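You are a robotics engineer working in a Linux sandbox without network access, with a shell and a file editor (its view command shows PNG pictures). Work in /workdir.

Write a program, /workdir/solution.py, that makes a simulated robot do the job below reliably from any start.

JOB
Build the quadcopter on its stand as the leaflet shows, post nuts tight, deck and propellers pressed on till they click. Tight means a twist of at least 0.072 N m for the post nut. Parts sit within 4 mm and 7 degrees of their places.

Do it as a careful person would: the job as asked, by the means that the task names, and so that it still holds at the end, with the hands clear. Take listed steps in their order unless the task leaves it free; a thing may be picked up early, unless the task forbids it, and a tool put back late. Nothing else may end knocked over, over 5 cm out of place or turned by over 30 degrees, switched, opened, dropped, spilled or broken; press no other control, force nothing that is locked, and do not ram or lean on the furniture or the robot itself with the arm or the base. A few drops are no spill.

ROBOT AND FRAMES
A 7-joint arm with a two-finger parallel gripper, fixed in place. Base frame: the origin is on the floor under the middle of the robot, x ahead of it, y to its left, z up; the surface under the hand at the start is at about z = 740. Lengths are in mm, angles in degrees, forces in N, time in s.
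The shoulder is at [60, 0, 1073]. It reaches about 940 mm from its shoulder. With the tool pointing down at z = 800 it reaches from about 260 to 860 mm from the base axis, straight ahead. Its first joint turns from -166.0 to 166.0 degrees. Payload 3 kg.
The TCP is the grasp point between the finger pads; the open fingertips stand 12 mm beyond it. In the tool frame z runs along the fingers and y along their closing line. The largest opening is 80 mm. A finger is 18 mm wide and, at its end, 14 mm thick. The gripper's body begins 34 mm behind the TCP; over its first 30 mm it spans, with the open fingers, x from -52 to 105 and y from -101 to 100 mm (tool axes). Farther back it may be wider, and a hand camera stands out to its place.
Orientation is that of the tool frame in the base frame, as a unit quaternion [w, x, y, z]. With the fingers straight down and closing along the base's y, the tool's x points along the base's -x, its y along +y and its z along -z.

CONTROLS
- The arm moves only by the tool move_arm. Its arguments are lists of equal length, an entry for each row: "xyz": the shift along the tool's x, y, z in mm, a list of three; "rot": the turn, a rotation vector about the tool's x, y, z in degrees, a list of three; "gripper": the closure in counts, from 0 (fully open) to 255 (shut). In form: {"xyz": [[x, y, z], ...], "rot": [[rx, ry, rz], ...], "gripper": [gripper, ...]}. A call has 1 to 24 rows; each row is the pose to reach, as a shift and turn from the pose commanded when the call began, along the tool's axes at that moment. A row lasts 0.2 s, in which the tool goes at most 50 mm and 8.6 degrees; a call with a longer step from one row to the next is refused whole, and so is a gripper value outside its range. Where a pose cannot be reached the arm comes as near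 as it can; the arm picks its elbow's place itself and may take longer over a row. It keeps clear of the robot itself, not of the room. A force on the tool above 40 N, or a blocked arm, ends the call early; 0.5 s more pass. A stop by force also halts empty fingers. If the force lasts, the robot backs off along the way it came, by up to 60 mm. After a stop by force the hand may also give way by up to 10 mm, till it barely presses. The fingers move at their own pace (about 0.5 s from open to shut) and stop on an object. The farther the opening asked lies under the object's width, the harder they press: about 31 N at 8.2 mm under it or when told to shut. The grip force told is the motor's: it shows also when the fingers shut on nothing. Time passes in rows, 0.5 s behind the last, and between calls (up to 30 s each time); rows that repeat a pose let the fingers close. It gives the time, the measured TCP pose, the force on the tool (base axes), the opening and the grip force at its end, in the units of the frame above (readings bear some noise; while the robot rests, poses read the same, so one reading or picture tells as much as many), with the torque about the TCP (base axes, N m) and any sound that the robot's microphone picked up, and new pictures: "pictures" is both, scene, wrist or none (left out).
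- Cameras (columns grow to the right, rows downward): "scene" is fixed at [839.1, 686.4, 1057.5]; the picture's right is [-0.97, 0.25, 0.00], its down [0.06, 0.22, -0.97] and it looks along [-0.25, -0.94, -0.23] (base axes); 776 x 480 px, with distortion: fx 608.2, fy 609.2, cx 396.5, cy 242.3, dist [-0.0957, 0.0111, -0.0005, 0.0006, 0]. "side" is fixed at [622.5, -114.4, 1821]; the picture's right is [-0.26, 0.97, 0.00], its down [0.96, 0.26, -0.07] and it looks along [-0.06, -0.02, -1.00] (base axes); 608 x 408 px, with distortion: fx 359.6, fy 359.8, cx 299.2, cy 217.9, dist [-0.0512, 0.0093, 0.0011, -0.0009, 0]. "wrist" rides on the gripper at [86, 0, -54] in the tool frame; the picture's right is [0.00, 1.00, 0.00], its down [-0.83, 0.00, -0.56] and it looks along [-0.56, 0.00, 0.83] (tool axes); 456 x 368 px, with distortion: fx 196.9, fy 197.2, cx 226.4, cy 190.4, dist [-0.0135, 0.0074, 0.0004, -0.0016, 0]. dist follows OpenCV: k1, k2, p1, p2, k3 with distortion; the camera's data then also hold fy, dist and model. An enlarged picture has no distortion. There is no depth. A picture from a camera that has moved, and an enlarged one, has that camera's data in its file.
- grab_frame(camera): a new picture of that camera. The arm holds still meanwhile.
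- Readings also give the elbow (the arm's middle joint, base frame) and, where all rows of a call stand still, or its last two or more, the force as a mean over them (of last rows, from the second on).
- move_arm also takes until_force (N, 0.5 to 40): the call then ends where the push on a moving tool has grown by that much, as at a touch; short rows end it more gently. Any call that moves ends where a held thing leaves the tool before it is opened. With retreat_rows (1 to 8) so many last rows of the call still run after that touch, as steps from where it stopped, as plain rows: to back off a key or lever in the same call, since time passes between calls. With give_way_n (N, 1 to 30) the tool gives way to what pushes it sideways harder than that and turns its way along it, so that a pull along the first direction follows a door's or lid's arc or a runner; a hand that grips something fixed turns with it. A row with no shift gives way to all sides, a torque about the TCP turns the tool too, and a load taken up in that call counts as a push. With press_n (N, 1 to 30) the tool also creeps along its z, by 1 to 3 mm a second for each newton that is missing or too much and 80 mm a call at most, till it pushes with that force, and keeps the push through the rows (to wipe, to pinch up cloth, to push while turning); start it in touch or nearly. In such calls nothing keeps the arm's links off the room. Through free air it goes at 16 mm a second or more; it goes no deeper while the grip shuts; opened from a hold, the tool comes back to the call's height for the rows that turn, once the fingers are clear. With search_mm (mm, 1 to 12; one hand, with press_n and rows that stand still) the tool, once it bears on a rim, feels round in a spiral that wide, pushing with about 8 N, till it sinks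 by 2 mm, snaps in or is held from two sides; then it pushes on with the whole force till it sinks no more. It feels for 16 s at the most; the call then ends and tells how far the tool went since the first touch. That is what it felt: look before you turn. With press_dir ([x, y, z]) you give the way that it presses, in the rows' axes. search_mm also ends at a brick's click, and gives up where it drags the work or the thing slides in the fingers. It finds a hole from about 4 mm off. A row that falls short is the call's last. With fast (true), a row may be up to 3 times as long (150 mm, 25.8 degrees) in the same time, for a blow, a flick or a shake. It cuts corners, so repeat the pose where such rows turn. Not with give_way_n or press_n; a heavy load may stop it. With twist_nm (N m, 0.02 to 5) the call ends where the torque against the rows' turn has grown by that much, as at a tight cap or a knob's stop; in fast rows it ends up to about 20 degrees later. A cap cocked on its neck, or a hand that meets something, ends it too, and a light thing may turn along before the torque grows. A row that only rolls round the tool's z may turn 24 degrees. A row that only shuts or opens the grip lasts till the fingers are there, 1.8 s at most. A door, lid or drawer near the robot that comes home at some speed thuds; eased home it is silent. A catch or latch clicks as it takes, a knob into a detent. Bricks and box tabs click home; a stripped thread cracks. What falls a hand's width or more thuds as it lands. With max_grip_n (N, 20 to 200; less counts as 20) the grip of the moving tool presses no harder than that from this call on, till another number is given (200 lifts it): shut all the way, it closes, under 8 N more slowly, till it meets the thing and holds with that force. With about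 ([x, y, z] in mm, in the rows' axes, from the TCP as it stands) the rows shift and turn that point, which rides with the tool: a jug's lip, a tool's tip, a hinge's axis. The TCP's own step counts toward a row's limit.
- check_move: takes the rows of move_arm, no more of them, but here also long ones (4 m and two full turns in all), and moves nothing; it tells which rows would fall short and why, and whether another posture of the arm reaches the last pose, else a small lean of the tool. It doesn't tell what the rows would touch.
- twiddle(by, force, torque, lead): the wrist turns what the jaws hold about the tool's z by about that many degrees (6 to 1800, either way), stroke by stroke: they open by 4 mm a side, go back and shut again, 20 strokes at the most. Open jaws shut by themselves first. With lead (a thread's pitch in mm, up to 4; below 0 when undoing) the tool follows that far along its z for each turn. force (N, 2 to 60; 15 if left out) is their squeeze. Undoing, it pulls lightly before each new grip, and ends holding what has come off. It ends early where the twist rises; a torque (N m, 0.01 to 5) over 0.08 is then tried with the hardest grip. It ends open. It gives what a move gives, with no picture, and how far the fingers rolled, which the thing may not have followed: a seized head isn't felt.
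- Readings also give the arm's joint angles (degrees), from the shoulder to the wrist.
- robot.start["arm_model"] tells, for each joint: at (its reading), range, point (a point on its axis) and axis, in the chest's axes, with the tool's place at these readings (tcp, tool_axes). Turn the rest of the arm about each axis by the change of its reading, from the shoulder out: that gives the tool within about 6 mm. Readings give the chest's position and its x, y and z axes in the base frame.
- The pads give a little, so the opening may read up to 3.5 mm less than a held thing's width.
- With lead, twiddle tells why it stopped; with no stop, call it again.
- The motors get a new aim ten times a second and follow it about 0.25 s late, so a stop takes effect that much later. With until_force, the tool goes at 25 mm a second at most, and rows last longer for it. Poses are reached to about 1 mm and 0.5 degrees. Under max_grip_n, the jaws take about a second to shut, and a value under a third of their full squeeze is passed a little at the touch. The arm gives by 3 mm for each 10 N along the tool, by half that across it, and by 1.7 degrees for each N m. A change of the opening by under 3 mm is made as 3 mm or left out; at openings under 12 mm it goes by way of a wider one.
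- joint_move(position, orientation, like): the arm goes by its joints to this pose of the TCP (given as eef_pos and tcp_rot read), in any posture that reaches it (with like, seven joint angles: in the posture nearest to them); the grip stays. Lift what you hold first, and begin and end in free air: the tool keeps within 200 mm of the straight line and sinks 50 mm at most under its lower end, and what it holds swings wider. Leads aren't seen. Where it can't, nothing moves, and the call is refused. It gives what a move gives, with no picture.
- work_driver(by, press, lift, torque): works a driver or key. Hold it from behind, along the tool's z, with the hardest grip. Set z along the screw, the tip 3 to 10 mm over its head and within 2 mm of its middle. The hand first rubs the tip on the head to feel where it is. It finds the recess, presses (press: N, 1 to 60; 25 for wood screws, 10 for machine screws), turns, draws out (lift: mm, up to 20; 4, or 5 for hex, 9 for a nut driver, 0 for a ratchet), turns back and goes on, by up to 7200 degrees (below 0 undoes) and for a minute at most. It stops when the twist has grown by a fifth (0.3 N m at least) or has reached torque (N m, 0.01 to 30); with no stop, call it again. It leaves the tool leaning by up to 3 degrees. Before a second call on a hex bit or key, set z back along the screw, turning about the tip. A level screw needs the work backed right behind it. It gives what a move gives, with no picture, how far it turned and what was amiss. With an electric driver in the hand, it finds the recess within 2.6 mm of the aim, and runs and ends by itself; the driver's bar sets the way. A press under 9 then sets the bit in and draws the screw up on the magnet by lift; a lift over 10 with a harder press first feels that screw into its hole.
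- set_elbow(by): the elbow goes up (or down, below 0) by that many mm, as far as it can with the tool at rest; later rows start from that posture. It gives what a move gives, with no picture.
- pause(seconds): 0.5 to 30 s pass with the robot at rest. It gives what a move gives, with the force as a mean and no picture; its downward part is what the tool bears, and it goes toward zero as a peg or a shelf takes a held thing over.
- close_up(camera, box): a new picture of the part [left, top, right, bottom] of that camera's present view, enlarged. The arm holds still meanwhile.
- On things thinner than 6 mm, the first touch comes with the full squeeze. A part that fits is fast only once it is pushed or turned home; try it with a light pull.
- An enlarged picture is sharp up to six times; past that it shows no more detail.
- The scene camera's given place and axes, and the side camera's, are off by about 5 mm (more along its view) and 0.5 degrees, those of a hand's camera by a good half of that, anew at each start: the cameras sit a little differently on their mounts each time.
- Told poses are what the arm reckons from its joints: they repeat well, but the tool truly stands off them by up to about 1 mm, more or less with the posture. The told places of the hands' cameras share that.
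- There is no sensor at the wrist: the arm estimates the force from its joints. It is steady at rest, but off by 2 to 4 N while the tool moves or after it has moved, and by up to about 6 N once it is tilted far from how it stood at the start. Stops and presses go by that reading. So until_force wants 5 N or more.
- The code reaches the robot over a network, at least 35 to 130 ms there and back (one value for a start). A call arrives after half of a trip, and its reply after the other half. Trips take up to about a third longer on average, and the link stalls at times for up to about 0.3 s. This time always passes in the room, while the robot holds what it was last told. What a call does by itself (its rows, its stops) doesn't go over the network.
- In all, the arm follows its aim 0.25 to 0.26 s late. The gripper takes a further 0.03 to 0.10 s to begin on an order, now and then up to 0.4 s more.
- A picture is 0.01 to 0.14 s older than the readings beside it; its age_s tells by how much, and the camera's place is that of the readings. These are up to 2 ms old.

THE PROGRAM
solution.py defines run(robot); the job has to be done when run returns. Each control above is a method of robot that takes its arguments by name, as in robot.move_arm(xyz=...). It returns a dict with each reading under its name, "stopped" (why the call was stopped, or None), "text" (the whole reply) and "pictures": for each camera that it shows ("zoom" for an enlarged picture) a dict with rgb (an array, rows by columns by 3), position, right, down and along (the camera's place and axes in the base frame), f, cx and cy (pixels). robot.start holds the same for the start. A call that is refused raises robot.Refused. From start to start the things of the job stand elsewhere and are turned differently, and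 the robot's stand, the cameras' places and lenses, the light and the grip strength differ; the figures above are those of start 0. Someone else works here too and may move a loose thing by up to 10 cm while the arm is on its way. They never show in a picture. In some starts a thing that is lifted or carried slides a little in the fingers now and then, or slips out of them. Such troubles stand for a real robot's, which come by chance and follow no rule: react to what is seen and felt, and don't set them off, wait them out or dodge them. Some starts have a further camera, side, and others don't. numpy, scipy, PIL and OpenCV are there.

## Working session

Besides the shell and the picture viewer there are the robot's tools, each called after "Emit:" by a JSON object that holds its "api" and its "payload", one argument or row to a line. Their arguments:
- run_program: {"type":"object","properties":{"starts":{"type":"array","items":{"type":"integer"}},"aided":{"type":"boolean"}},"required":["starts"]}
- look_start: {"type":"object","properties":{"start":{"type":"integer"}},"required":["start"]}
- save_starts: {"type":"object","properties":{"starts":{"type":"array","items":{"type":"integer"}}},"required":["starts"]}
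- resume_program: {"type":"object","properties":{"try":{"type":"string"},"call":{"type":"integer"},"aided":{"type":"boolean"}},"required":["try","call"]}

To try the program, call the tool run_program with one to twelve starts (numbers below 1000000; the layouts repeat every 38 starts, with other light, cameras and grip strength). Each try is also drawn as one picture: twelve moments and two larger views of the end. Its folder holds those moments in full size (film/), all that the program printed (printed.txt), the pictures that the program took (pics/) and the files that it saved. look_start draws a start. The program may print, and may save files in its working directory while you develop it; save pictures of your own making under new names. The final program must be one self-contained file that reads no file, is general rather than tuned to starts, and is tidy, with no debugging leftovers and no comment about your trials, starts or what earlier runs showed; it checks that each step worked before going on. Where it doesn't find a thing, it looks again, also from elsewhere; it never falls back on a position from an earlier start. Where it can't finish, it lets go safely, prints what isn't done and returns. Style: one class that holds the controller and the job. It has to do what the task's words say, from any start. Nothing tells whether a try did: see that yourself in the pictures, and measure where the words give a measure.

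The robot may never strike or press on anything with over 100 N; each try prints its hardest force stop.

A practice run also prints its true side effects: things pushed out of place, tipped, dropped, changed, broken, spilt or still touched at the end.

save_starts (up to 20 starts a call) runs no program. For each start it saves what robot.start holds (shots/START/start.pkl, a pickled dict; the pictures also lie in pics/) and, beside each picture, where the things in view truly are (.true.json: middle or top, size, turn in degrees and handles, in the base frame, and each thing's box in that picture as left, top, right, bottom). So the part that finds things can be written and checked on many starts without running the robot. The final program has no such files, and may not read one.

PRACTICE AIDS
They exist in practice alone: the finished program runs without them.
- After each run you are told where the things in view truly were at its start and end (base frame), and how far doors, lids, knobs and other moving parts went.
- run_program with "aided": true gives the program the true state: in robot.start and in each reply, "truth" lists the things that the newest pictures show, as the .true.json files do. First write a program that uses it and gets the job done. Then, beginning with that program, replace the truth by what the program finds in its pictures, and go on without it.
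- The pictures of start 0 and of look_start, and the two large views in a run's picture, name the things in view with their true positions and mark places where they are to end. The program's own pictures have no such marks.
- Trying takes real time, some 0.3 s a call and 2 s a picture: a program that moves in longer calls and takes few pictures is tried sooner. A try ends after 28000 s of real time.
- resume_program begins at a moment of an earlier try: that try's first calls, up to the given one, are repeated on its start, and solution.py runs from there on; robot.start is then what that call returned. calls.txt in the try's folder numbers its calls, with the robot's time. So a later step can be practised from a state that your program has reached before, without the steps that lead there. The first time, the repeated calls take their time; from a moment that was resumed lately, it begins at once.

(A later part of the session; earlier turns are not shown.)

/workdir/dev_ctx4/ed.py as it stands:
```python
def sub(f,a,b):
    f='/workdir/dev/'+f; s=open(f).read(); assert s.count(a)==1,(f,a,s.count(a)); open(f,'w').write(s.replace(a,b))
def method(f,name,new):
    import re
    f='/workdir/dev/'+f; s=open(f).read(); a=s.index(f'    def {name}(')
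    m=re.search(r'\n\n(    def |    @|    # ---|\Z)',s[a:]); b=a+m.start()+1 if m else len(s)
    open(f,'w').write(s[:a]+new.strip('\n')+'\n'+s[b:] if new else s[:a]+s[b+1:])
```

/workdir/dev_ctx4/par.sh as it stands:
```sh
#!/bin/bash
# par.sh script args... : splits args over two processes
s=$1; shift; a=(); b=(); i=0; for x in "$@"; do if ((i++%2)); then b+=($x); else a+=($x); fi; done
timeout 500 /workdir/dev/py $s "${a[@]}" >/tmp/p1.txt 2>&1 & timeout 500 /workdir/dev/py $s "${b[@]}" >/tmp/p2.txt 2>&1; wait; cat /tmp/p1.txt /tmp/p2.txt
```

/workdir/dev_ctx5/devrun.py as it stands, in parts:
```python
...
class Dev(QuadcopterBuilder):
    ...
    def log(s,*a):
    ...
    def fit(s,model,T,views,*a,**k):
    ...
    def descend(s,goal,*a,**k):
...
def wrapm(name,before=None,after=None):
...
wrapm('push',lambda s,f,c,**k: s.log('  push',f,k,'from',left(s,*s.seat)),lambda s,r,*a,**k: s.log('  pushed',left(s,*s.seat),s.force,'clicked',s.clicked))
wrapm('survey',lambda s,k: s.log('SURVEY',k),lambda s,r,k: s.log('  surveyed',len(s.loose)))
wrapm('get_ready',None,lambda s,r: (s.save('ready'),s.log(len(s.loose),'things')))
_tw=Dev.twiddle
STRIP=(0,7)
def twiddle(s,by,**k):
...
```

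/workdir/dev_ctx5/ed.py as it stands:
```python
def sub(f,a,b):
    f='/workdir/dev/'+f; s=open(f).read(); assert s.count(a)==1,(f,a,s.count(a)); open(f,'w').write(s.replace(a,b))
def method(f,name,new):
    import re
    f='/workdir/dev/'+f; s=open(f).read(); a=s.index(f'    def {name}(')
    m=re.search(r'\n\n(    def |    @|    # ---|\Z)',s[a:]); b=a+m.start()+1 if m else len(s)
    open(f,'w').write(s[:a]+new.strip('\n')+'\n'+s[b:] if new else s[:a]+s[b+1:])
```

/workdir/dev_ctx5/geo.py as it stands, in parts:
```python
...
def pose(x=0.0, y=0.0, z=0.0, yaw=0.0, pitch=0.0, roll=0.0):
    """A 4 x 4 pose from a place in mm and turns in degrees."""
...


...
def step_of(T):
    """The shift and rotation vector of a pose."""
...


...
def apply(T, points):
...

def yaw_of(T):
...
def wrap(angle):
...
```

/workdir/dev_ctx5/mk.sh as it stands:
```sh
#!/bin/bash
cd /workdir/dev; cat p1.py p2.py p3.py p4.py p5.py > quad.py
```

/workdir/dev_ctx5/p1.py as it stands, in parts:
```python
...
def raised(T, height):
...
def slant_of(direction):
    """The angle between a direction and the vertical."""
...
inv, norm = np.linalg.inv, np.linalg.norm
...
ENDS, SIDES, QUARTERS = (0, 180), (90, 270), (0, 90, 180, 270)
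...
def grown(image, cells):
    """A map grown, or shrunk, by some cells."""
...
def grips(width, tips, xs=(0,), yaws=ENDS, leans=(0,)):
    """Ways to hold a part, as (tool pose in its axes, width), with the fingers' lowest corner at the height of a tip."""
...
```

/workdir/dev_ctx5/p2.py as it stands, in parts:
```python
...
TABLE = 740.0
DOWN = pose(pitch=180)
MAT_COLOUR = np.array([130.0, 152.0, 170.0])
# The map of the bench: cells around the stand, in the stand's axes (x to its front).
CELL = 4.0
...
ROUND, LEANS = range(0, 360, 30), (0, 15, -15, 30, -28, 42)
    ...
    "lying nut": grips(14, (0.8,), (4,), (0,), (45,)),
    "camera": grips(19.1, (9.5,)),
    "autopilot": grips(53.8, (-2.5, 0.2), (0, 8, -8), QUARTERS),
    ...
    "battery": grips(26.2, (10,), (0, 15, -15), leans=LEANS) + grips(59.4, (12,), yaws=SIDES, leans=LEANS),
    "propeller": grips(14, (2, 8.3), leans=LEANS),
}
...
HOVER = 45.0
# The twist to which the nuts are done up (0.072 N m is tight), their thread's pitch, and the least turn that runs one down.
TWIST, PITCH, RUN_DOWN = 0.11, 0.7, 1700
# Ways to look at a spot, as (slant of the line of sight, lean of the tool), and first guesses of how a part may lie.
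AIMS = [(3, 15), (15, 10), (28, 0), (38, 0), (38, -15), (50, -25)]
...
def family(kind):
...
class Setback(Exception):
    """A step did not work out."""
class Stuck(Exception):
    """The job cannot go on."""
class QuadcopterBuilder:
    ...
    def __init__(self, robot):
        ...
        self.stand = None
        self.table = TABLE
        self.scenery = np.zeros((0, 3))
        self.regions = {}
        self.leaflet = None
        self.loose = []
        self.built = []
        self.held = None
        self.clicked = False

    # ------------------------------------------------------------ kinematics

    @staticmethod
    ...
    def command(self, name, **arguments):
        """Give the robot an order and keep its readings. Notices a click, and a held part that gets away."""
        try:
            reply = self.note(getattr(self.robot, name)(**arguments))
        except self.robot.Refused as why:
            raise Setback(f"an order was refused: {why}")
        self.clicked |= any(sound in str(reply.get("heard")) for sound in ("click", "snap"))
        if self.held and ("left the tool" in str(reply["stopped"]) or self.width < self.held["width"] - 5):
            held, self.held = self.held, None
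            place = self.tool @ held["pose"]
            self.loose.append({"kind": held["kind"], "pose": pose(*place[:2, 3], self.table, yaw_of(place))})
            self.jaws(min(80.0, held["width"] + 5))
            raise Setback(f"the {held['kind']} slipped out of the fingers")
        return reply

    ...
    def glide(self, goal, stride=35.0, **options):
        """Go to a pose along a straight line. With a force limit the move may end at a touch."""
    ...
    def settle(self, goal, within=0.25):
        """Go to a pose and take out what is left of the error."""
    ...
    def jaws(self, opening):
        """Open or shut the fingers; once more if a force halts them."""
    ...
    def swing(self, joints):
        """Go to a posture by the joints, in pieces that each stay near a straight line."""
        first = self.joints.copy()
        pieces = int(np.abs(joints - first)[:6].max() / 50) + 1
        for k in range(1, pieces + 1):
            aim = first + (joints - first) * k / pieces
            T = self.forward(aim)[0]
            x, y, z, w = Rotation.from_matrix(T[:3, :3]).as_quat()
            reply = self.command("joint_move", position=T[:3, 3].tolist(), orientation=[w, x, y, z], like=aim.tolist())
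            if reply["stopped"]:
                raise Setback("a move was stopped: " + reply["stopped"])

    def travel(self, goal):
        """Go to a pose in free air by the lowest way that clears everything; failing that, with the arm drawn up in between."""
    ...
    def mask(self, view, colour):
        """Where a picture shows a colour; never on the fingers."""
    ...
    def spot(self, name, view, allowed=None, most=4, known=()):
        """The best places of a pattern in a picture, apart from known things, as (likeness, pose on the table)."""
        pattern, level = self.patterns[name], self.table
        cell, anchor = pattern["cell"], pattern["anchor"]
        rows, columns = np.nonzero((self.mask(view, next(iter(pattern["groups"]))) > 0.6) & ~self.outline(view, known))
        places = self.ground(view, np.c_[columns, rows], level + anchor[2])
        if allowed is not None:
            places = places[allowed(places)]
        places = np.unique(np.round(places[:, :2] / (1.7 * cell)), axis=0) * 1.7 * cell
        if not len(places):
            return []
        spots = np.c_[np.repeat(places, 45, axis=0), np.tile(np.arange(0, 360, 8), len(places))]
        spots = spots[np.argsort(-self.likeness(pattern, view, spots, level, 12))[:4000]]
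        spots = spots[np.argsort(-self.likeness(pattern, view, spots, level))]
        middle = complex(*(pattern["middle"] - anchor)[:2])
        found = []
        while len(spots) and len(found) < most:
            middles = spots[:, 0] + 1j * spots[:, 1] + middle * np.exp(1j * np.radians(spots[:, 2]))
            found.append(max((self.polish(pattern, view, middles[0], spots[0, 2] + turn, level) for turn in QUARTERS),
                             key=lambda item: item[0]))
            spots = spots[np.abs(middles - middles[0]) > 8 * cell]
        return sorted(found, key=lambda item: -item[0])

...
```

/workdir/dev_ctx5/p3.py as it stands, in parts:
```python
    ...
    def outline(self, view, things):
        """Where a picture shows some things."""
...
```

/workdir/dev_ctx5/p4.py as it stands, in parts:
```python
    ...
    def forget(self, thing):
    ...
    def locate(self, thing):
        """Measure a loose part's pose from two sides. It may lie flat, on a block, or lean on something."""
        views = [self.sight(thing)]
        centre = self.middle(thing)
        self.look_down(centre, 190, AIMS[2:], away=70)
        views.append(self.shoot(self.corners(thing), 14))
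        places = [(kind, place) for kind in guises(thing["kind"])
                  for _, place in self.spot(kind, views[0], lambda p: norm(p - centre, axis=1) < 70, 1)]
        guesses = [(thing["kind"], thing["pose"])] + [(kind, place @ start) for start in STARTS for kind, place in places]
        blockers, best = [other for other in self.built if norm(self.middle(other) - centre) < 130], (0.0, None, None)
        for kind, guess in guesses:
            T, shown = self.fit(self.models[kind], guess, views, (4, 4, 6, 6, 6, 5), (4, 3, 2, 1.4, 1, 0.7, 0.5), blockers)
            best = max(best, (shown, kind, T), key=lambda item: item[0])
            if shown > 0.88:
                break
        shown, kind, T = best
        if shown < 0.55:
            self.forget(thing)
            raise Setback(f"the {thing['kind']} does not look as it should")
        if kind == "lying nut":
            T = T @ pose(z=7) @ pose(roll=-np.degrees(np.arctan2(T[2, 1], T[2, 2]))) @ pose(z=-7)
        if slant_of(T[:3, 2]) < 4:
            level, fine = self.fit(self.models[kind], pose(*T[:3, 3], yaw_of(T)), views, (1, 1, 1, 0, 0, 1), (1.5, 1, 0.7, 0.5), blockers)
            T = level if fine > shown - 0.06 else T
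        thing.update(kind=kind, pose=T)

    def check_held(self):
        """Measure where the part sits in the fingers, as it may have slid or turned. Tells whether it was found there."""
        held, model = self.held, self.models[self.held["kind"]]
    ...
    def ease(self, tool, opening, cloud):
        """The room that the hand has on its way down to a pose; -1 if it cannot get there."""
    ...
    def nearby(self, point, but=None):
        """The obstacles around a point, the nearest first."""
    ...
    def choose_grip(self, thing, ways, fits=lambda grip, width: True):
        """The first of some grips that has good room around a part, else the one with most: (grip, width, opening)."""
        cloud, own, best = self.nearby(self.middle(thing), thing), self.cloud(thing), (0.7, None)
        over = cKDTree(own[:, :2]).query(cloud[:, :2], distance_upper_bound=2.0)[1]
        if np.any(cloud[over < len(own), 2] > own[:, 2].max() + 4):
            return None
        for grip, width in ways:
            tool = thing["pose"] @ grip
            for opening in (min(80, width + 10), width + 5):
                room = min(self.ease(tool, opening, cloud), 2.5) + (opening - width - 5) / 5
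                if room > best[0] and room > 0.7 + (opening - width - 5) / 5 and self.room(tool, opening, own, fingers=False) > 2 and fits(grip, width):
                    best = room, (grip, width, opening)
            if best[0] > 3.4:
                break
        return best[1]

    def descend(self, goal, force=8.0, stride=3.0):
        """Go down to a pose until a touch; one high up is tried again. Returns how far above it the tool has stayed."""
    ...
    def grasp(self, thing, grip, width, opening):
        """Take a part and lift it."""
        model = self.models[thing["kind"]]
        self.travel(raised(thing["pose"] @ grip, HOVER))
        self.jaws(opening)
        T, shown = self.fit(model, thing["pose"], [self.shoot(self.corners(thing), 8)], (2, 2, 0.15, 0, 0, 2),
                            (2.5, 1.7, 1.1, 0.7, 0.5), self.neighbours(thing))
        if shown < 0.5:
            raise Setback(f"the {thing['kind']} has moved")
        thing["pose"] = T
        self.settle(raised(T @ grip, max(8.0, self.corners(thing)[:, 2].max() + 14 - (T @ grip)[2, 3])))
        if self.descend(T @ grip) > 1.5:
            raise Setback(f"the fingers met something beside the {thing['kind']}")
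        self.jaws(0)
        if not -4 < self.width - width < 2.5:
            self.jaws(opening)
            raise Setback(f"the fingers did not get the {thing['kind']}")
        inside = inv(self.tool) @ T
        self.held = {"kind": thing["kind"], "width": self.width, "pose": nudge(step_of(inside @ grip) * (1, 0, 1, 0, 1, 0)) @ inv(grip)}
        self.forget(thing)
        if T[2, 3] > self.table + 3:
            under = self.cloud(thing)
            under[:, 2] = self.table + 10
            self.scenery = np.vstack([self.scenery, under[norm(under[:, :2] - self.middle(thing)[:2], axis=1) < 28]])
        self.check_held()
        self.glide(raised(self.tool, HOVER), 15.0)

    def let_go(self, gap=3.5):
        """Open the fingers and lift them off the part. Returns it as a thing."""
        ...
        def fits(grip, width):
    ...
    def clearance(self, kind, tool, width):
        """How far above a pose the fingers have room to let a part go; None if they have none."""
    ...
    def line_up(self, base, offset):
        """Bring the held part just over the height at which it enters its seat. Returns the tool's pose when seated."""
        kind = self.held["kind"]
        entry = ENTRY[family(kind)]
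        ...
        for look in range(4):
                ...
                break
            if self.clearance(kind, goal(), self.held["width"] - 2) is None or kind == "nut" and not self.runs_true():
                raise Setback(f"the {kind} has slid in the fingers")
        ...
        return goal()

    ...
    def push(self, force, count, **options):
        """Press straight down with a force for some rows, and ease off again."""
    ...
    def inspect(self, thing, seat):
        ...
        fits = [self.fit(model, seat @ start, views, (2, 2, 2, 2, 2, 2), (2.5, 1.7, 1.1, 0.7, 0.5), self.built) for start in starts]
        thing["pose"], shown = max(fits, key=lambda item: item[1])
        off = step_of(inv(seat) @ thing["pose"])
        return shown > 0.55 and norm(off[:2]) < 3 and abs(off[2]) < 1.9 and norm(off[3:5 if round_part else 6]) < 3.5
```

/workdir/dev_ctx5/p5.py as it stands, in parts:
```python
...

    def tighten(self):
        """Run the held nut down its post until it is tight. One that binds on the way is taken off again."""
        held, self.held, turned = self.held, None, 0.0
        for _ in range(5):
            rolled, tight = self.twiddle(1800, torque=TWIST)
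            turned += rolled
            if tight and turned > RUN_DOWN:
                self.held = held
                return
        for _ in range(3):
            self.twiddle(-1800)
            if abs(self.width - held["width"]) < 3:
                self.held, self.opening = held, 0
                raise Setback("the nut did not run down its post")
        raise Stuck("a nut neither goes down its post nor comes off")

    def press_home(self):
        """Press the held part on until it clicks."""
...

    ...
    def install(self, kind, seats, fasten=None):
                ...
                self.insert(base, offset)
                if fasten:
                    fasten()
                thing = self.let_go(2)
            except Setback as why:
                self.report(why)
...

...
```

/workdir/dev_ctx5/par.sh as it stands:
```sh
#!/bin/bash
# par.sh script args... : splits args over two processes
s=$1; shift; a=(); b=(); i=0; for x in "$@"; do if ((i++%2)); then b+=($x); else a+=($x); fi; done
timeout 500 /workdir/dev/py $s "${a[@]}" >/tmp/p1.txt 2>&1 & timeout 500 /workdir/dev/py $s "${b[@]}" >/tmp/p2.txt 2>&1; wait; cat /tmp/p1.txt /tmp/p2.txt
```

View /tmp/a.png

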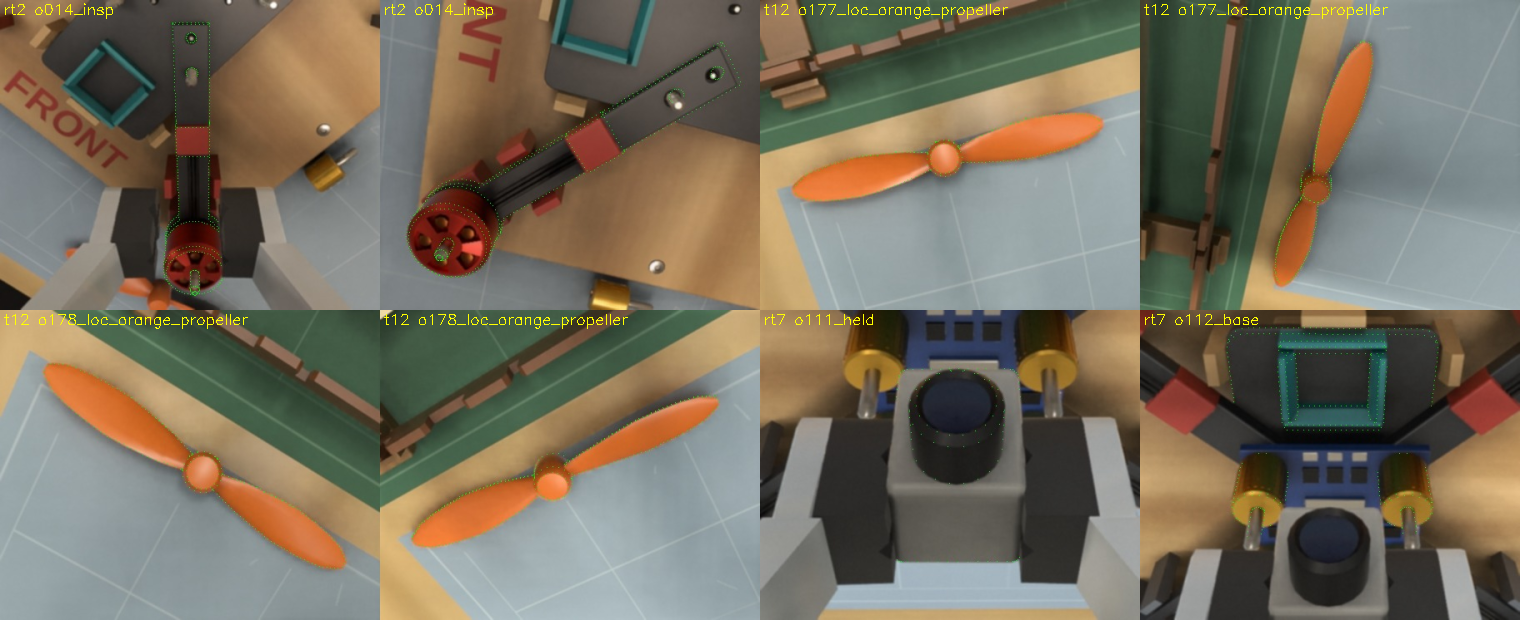

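```bash
cd /workdir; cat > /tmp/e1.py <<'EOF'
from ed import *
# constants
sub('p2.py','''# The twist to which the nuts are done up (0.072 N m is tight), their thread's pitch, and the least turn that runs one down.
TWIST, PITCH, RUN_DOWN = 0.11, 0.7, 1700
''','''# The height of the face on which a part is pressed home.
PRESS_FACE = {"deck": 3.5, "propeller": 13.6}
# The twists asked of a nut, call by call: 0.072 N m is tight, and a weak grip may slip at the higher ones.
TWISTS = (0.1, 0.1, 0.1, 0.09, 0.082)
# The pitch of the posts' thread, and the least turn that runs a nut down.
PITCH, RUN_DOWN = 0.7, 1700
''')
sub('p2.py','"camera": grips(19.1, (9.5,)),','"camera": grips(19.1, (10.2,)),')
sub('p2.py','"propeller": grips(14, (2, 8.3), leans=LEANS),','"propeller": grips(14, (2, 5), leans=LEANS) + grips(14, (7.9,)),')
sub('p2.py','''        self.clicked = False

''','''        self.clicked = False
        self.balked = []

''')
sub('p2.py','''        self.clicked |= any(sound in str(reply.get("heard")) for sound in ("click", "snap"))
''','''        heard = str(reply.get("heard"))
        self.clicked = (self.clicked or "snap" in heard or "click" in heard) and "pop" not in heard
''')
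sub('p2.py','''Notices a click, and a held part that gets away."""''','''Notices a catch that takes or pops, and a held part that gets away."""''')
sub('p2.py','''        """Go to a posture by the joints, in pieces that each stay near a straight line."""
        first = self.joints.copy()
        pieces = int(np.abs(joints - first)[:6].max() / 50) + 1
''','''        """Go to a posture by the joints, in pieces that each stay near a straight line; shorter ones with a part in hand."""
        first = self.joints.copy()
        pieces = int(np.abs(joints - first)[:6].max() / (25 if self.held else 50)) + 1
''')
# spot: do not find known things again
sub('p2.py','''        rows, columns = np.nonzero((self.mask(view, next(iter(pattern["groups"]))) > 0.6) & ~self.outline(view, known))
''','''        rows, columns = np.nonzero((self.mask(view, next(iter(pattern["groups"]))) > 0.6) & ~grown(self.outline(view, known), 2))
''')
sub('p4.py','''        for grip, width in ways:
            tool = thing["pose"] @ grip
            for opening in (min(80, width + 10), width + 5):
                room = min(self.ease(tool, opening, cloud), 2.5) + (opening - width - 5) / 5
                if room > best[0] and room > 0.7 + (opening - width - 5) / 5 and self.room(tool, opening, own, fingers=False) > 2 and fits(grip, width):
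                    best = room, (grip, width, opening)
''','''        for grip, width in ways:
            tool = thing["pose"] @ grip
            if any(norm(apply(inv(T) @ tool, TIP) - TIP) < 5 and abs(T[:3, 1] @ tool[:3, 1]) > 0.97 for T in self.balked):
                continue
            for opening in (min(80, width + 10), width + 5):
                room = min(self.ease(tool, opening, cloud), 2.5)
                score = room + (opening - width - 5) / 5
                if (room > 0.7 and score > best[0] and self.room(tool, opening, own) > 0.3
                        and self.room(tool, opening, own, fingers=False) > 2 and fits(grip, width)):
                    best = score, (grip, width, opening)
''')
sub('p2.py','DOWN = pose(pitch=180)\n','DOWN = pose(pitch=180)\nTIP = np.array([0.0, 0.0, 12.0])\n')
sub('p4.py','''        if self.descend(T @ grip) > 1.5:
            raise''','''        if self.descend(T @ grip) > 1.5:
            self.balked.append(T @ grip)
            raise''')
sub('p4.py','''            T = level if fine > shown - 0.06 else T
''','''            T = level if fine > shown - 0.06 else T
        sunk = self.table - 0.6 - apply(T, self.models[kind]["corners"])[:, 2].min()
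        if sunk > 0:
            T = self.fit(self.models[kind], raised(T, sunk), views, (2, 2, 0, 0, 0, 1), (2.5, 1.5, 1), blockers)[0]
''')
sub('p4.py','''self.clearance(kind, goal(), self.held["width"] - 2) is None''','''self.clearance(kind, raised(goal(), 1.0), self.held["width"] - 2) is None''')
sub('p4.py','''        thing["pose"], shown = max(fits, key=lambda item: item[1])
        off = step_of(inv(seat) @ thing["pose"])
        return shown > 0.55 and norm(off[:2]) < 3 and abs(off[2]) < 1.9 and''','''        thing["pose"], shown = max(fits, key=lambda item: item[1] + 0.04 * (item is fits[0]))
        off = step_of(inv(seat) @ thing["pose"])
        return shown > 0.55 and norm(off[:2]) < 3 and abs(off[2]) < 3 and''')
method('p5.py','tighten','''
    def tighten(self):
        """Run the held nut down its post until it is tight, and let it go. One that binds on the way is taken off again."""
        held, self.held, turned = self.held, None, 0.0
        for twist in TWISTS:
            rolled, tight = self.twiddle(1800, torque=twist)
            turned += rolled
            if tight and turned > RUN_DOWN:
                self.held = held
                return self.let_go(2)
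        for _ in range(3):
            self.twiddle(-1800)
            if abs(self.width - held["width"]) < 3:
                self.held, self.opening = held, 0
                raise Setback("the nut did not run down its post")
        raise Stuck("a nut neither goes down its post nor comes off")
''')
method('p5.py','press_home','''
    def press_on(self, thing, force):
        """Press the middle of a seated part with the shut fingertips."""
        face = thing["pose"] @ pose(z=PRESS_FACE[family(thing["kind"])])
        cloud, turn = self.nearby(face[:3, 3]), yaw_of(self.tool) - yaw_of(face)
        for lean, yaw in itertools.product((0, 12, -12), sorted(QUARTERS, key=lambda yaw: abs(wrap(yaw - turn)))):
            tool = pose(*face[:3, 3], yaw_of(face) + yaw, lean) @ DOWN @ pose(9 * np.sign(lean), 0, -12)
            if self.ease(raised(tool, 3), 0, cloud) > 1:
                self.travel(raised(tool, 35))
                self.jaws(0)
                self.settle(raised(tool, 5))
                self.descend(raised(tool, -3), 6.0, 1.0)
                self.push(force, 10)
                self.glide(raised(self.tool, HOVER), 15.0)
                self.jaws(40)
                return
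        raise Setback(f"the fingers have no room over the {thing['kind']}")

    def press_home(self):
        """Press the held part on until it clicks: the deck in the grip, and else with the fingertips once it is let go."""
        if self.held["kind"] == "deck" and not self.clicked:
            self.push(25, 10)
        thing = self.let_go(2)
        self.loose.append(thing)
        for force in (25, 30, 30):
            if not self.clicked:
                self.press_on(thing, force)
        if not self.clicked:
            raise Setback(f"the {thing['kind']} does not click")
        self.forget(thing)
        return thing
''')
sub('p5.py','''                if fasten:
                    fasten()
                thing = self.let_go(2)
''','''                thing = fasten() if fasten else self.let_go(2)
''')
sub('devrun.py','STRIP=(0,7)','STRIP=()')
sub('devrun.py',"wrapm('survey',","wrapm('press_on',lambda s,t,f: s.log('  press_on',f),lambda s,r,t,f: s.log('  press_on done',s.clicked))\nwrapm('survey',")
EOF
dev/py /tmp/e1.py && dev/mk.sh && dev/py -c "import devrun" && time dev/par.sh dev/plan.py {0..11} 2>&1 | tail -30; cat dev/plan.py
```

```text
                                                               ~~~^^^
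  File "/workdir/dev/plan.py", line 36, in dry
    try: b.build()
         ~~~~~~~^^
  File "/workdir/dev/quad.py", line 1552, in build
    self.install("nut", [(plate, pose(yaw=post) @ pose(20, 20, 10.9, yaw)) for yaw in range(0, 360, 45)], self.tighten)
    ~~~~~~~~~~~~^^^^^^^^^^^^^^^^^^^^^^^^^^^^^^^^^^^^^^^^^^^^^^^^^^^^^^^^^^^^^^^^^^^^^^^^^^^^^^^^^^^^^^^^^^^^^^^^^^^^^^^
  File "/workdir/dev/quad.py", line 1526, in install
    self.make_way({"kind": kind, "pose": seats[0][0]["pose"] @ seats[0][1]})
    ~~~~~~~~~~~~~^^^^^^^^^^^^^^^^^^^^^^^^^^^^^^^^^^^^^^^^^^^^^^^^^^^^^^^^^^^
  File "/workdir/dev/quad.py", line 1303, in make_way
    if norm(self.middle(thing) - self.middle(coming)) < 220 and not free(thing) and self.any_grip(thing):
                                                                    ~~~~^^^^^^^
  File "/workdir/dev/quad.py", line 1298, in free
    way = self.any_grip(thing)
  File "/workdir/dev/quad.py", line 1252, in any_grip
    return self.choose_grip(thing, ways + [(level @ grip, width) for grip, width in ways if slant_of(T[:3, 2]) > 1])
           ~~~~~~~~~~~~~~~~^^^^^^^^^^^^^^^^^^^^^^^^^^^^^^^^^^^^^^^^^^^^^^^^^^^^^^^^^^^^^^^^^^^^^^^^^^^^^^^^^^^^^^^^^
  File "/workdir/dev/quad.py", line 1125, in choose_grip
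    cloud, own, best = self.nearby(self.middle(thing), thing), self.cloud(thing), (0.7, None)
                       ~~~~~~~~~~~^^^^^^^^^^^^^^^^^^^^^^^^^^^
  File "/workdir/dev/quad.py", line 1119, in nearby
    cloud = self.obstacles(but)
  File "/workdir/dev/quad.py", line 513, in obstacles
    return np.vstack([self.scenery] + [self.cloud(thing) for thing in things if thing is not but])
                                       ~~~~~~~~~~^^^^^^^
  File "/workdir/dev/quad.py", line 962, in cloud
    return apply(thing["pose"], self.models[thing["kind"]]["cloud"])
                 ~~~~~^^^^^^^^
TypeError: 'NoneType' object is not subscriptable
"""offline dry run of the planner"""
from off import *
import time
class Sim(QuadcopterBuilder):
    def locate(s,t): pass
    def survey(s,k): pass
    def check_held(s): return True
    def travel(s,g):
        s.real_travel(g)
    def real_travel(s,g): QuadcopterBuilder.travel(s,g)
    def swing(s,j): s.joints=j; s.tool=s.forward(j)[0]
    def glide(s,g,*a,**k):
        s.tool=g; j=s.posture(g,s.joints); s.joints=s.joints if j is None else j; return {'stopped':None}
    def descend(s,g,*a,**k): s.glide(g); return 0
    def jaws(s,o): s.opening=o; s.width=o
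    def grasp(s,t,g,w,o):
        s.travel(raised(t['pose']@g,HOVER))
        s.out.append(f"{t['kind'][:3]}{'' if slant_of(g[:3,2])<1 else '/%.0f'%slant_of(g[:3,2])}{'' if o-w>6 else 'n'}")
        s.held={'kind':t['kind'],'width':w,'pose':inv(g)}; s.width=w; s.loose=[o for o in s.loose if o is not t]; s.glide(raised(t['pose']@g,HOVER))
        if t['pose'][2,3]>s.table+3:
            u=s.cloud(t); u[:,2]=s.table+10; s.scenery=np.vstack([s.scenery,u[norm(u[:,:2]-s.middle(t)[:2],axis=1)<28]])
    def insert(s,base,off):
        s.travel(raised(base['pose']@off@inv(s.held['pose']),55)); s.glide(base['pose']@off@inv(s.held['pose']))
    def tighten(s,*a): pass
    def press_home(s,*a): pass
    def rows(s,*a,**k): pass
    def settle(s,g): s.glide(g)
    def drag(s,t):
        p=s.middle(t); super().drag(t); s.out.append(f"DRAG{t['kind'][:3]}{norm(s.middle(t)-p):.0f}")
    def inspect(s,*a): s.out.append('|'); return True
    def report(s,why): raise why
    def set_down(s,*a,**k):
        t=super().set_down(*a,**k); s.out.append('v'); return t
def dry(b):
    b.__class__=Sim; b.out=[]; b.clicked=False; b.built=[]; b.held=None; b.glide(b.viewpoint(b.stand[:3,3],300,0,20,0))
    try: b.build()
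    except Setback as e: b.out.append('FAIL '+str(e))
    return ' '.join(b.out).replace(' |','|')
if __name__=='__main__':
    for n in sys.argv[1:]:
        t=time.time(); b=restore(f'014_start{n}','ready'); print(n,dry(b),f'{time.time()-t:.0f}s',flush=True)
real	0m8.452s
user	0m13.227s
sys	0m0.127s
```

```bash
cd /workdir; dev/py - <<'EOF'
from ed import *
sub('plan.py','''    def tighten(s,*a): pass
    def press_home(s,*a): pass
''','''    def tighten(s,*a): return s.let_go(2)
    def push(s,*a,**k): pass
    def press_on(s,t,f): super().press_on(t,f); s.clicked=True; s.out.append('P%.0f'%slant_of(s.tool[:3,2]))
    def press_home(s): s.clicked=False; return super().press_home()
''')
sub('plan.py',"b.clicked=False;","b.clicked=False; b.balked=[];")
EOF
time dev/par.sh dev/plan.py {0..11} 2>&1 | tail -30
```

```text
0 pla/42 v pla| lyi/30 v red/15| red| bla| bla| pow| lyi/45 v nut| lyi/45 v nut| lyi v lyi/45 v nut| lyi/15 v lyi/45 v nut| cam| aut| decn P0| bat| whi P0| whi/15 P0| ora P0| ora/42 v ora P0| 13s
2 pla| red/15| red| bla v bla| bla v bla| pow| lyi/15 v lyi/45 v nut| lyi v lyi/45 v nut| lyi/42 v lyi/45 v nut| lyi v lyi/45 v nut| cam| aut| dec P0| bat| ora/30 v whi/30 P12| DRAGwhi22 whi/30 P0| ora P0| ora P0| 9s
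4 pla v pla| red| red| bla| bla v bla| pow| lyi/45 v nut| lyi v lyi/45 v nut| lyi v lyi/45 v nut| lyi v lyi/45 v nut| cam| aut| dec P0| bat| whi/15 v whi P0| whi P0| ora P0| ora P0| 12s
6 pla/15 v pla| red| red| bla| bla v bla| pow| lyi/45 v nut| lyi v lyi/45 v nut| lyi v lyi/45 v nut| lyi v lyi/45 v nut| cam| aut| decn P0| bat| whi P0| DRAGwhi40 whi/37 v whi/15 P0| ora/15 P0| ora P0| 11s
8 pla| red| red| bla| bla v bla| pow| lyi/45 v nut| lyi v lyi/45 v nut| lyi/30 v lyi/45 v nut| DRAGlyi22 lyi/30 v lyi/45 v nut| cam/15 v cam| aut| dec P0| bat| whi/15 P0| whi/15 P0| ora P0| ora P0| 11s
10 pla/15 v pla| red| red| lyi/28n v bla| bla| pow| lyi v lyi/45 v nut| lyi v lyi/45 v nut| lyi v lyi/45 v nut| DRAGlyi22 lyi/15 v lyi/45 v nut| cam| aut| dec/42 v dec P0| bat| ora/30 v whi P0| whi P0| ora P0| ora P0| 10s
1 pla/15 v pla| red| red/30n| bla| bla| pow| lyi/45 v nut| lyi v lyi/45 v nut| lyi/15 v lyi/45 v nut| lyi/15 v lyi/45 v nut| cam| aut| dec/2 v dec P0| bat/15 v bat| ora/15 v whi/15 P0| whi/42 v whi P0| ora P0| ora P0| 12s
3 pla/42 v pla| red| red v red| bla v bla| bla/30 v bla| pow| lyi v lyi/45 v nut| lyi v lyi/45 v nut| lyi v lyi/45 v nut| DRAGlyi22 lyi v lyi/45 v nut| cam v cam| aut| DRAGdec22 dec P0| bat| ora v whi P0| whi P0| ora P0| ora P0| 20s
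5 pla| red| red v red| bla/15n| bla v bla| pow| lyi/15 v lyi/45 v nut| lyi v lyi/45 v nut| lyi/15 v lyi/45 v nut| lyi v lyi/45 v nut| cam| aut| dec/13n v dec P0| bat| ora/30 v whi/15 P0| whi P0| ora P0| ora P0| 9s
7 pla v pla| red| red/15 v red| bla| bla/15 v bla| pow| lyi/45 v nut| lyi v lyi/45 v nut| lyi v lyi/45 v nut| DRAGlyi22 lyi v lyi/45 v nut| cam| aut| dec P0| bat| whi/15 P0| whi P0| ora P0| ora/42 v ora P0| 10s
9 pla| red/30| red| bla| bla/15| pow| lyi/45 v nut| lyi/45 v nut| lyi v lyi/45 v nut| lyi v lyi/45 v nut| cam/15 v cam| aut| dec P0| bat| whi P0| DRAGwhi40 whi/42 v whi P0| ora P0| ora P0| 10s
11 pla| red| red| bla| bla v bla| pow| lyi/15 v lyi/45 v nut| lyi v lyi/45 v nut| lyi v lyi/45 v nut| DRAGlyi22 lyi/15 v lyi/45 v nut| cam| aut| dec P0| bat| whi/15 P0| whin v whi P0| ora P0| ora P0| 8s
real	1m10.032s
user	2m15.819s
sys	0m0.150s
```

```bash
cd /workdir; cat solution.py
```

```text
import sys; sys.path.insert(0,'/workdir/dev')
from devrun import *
def run(robot): whole(robot)
```

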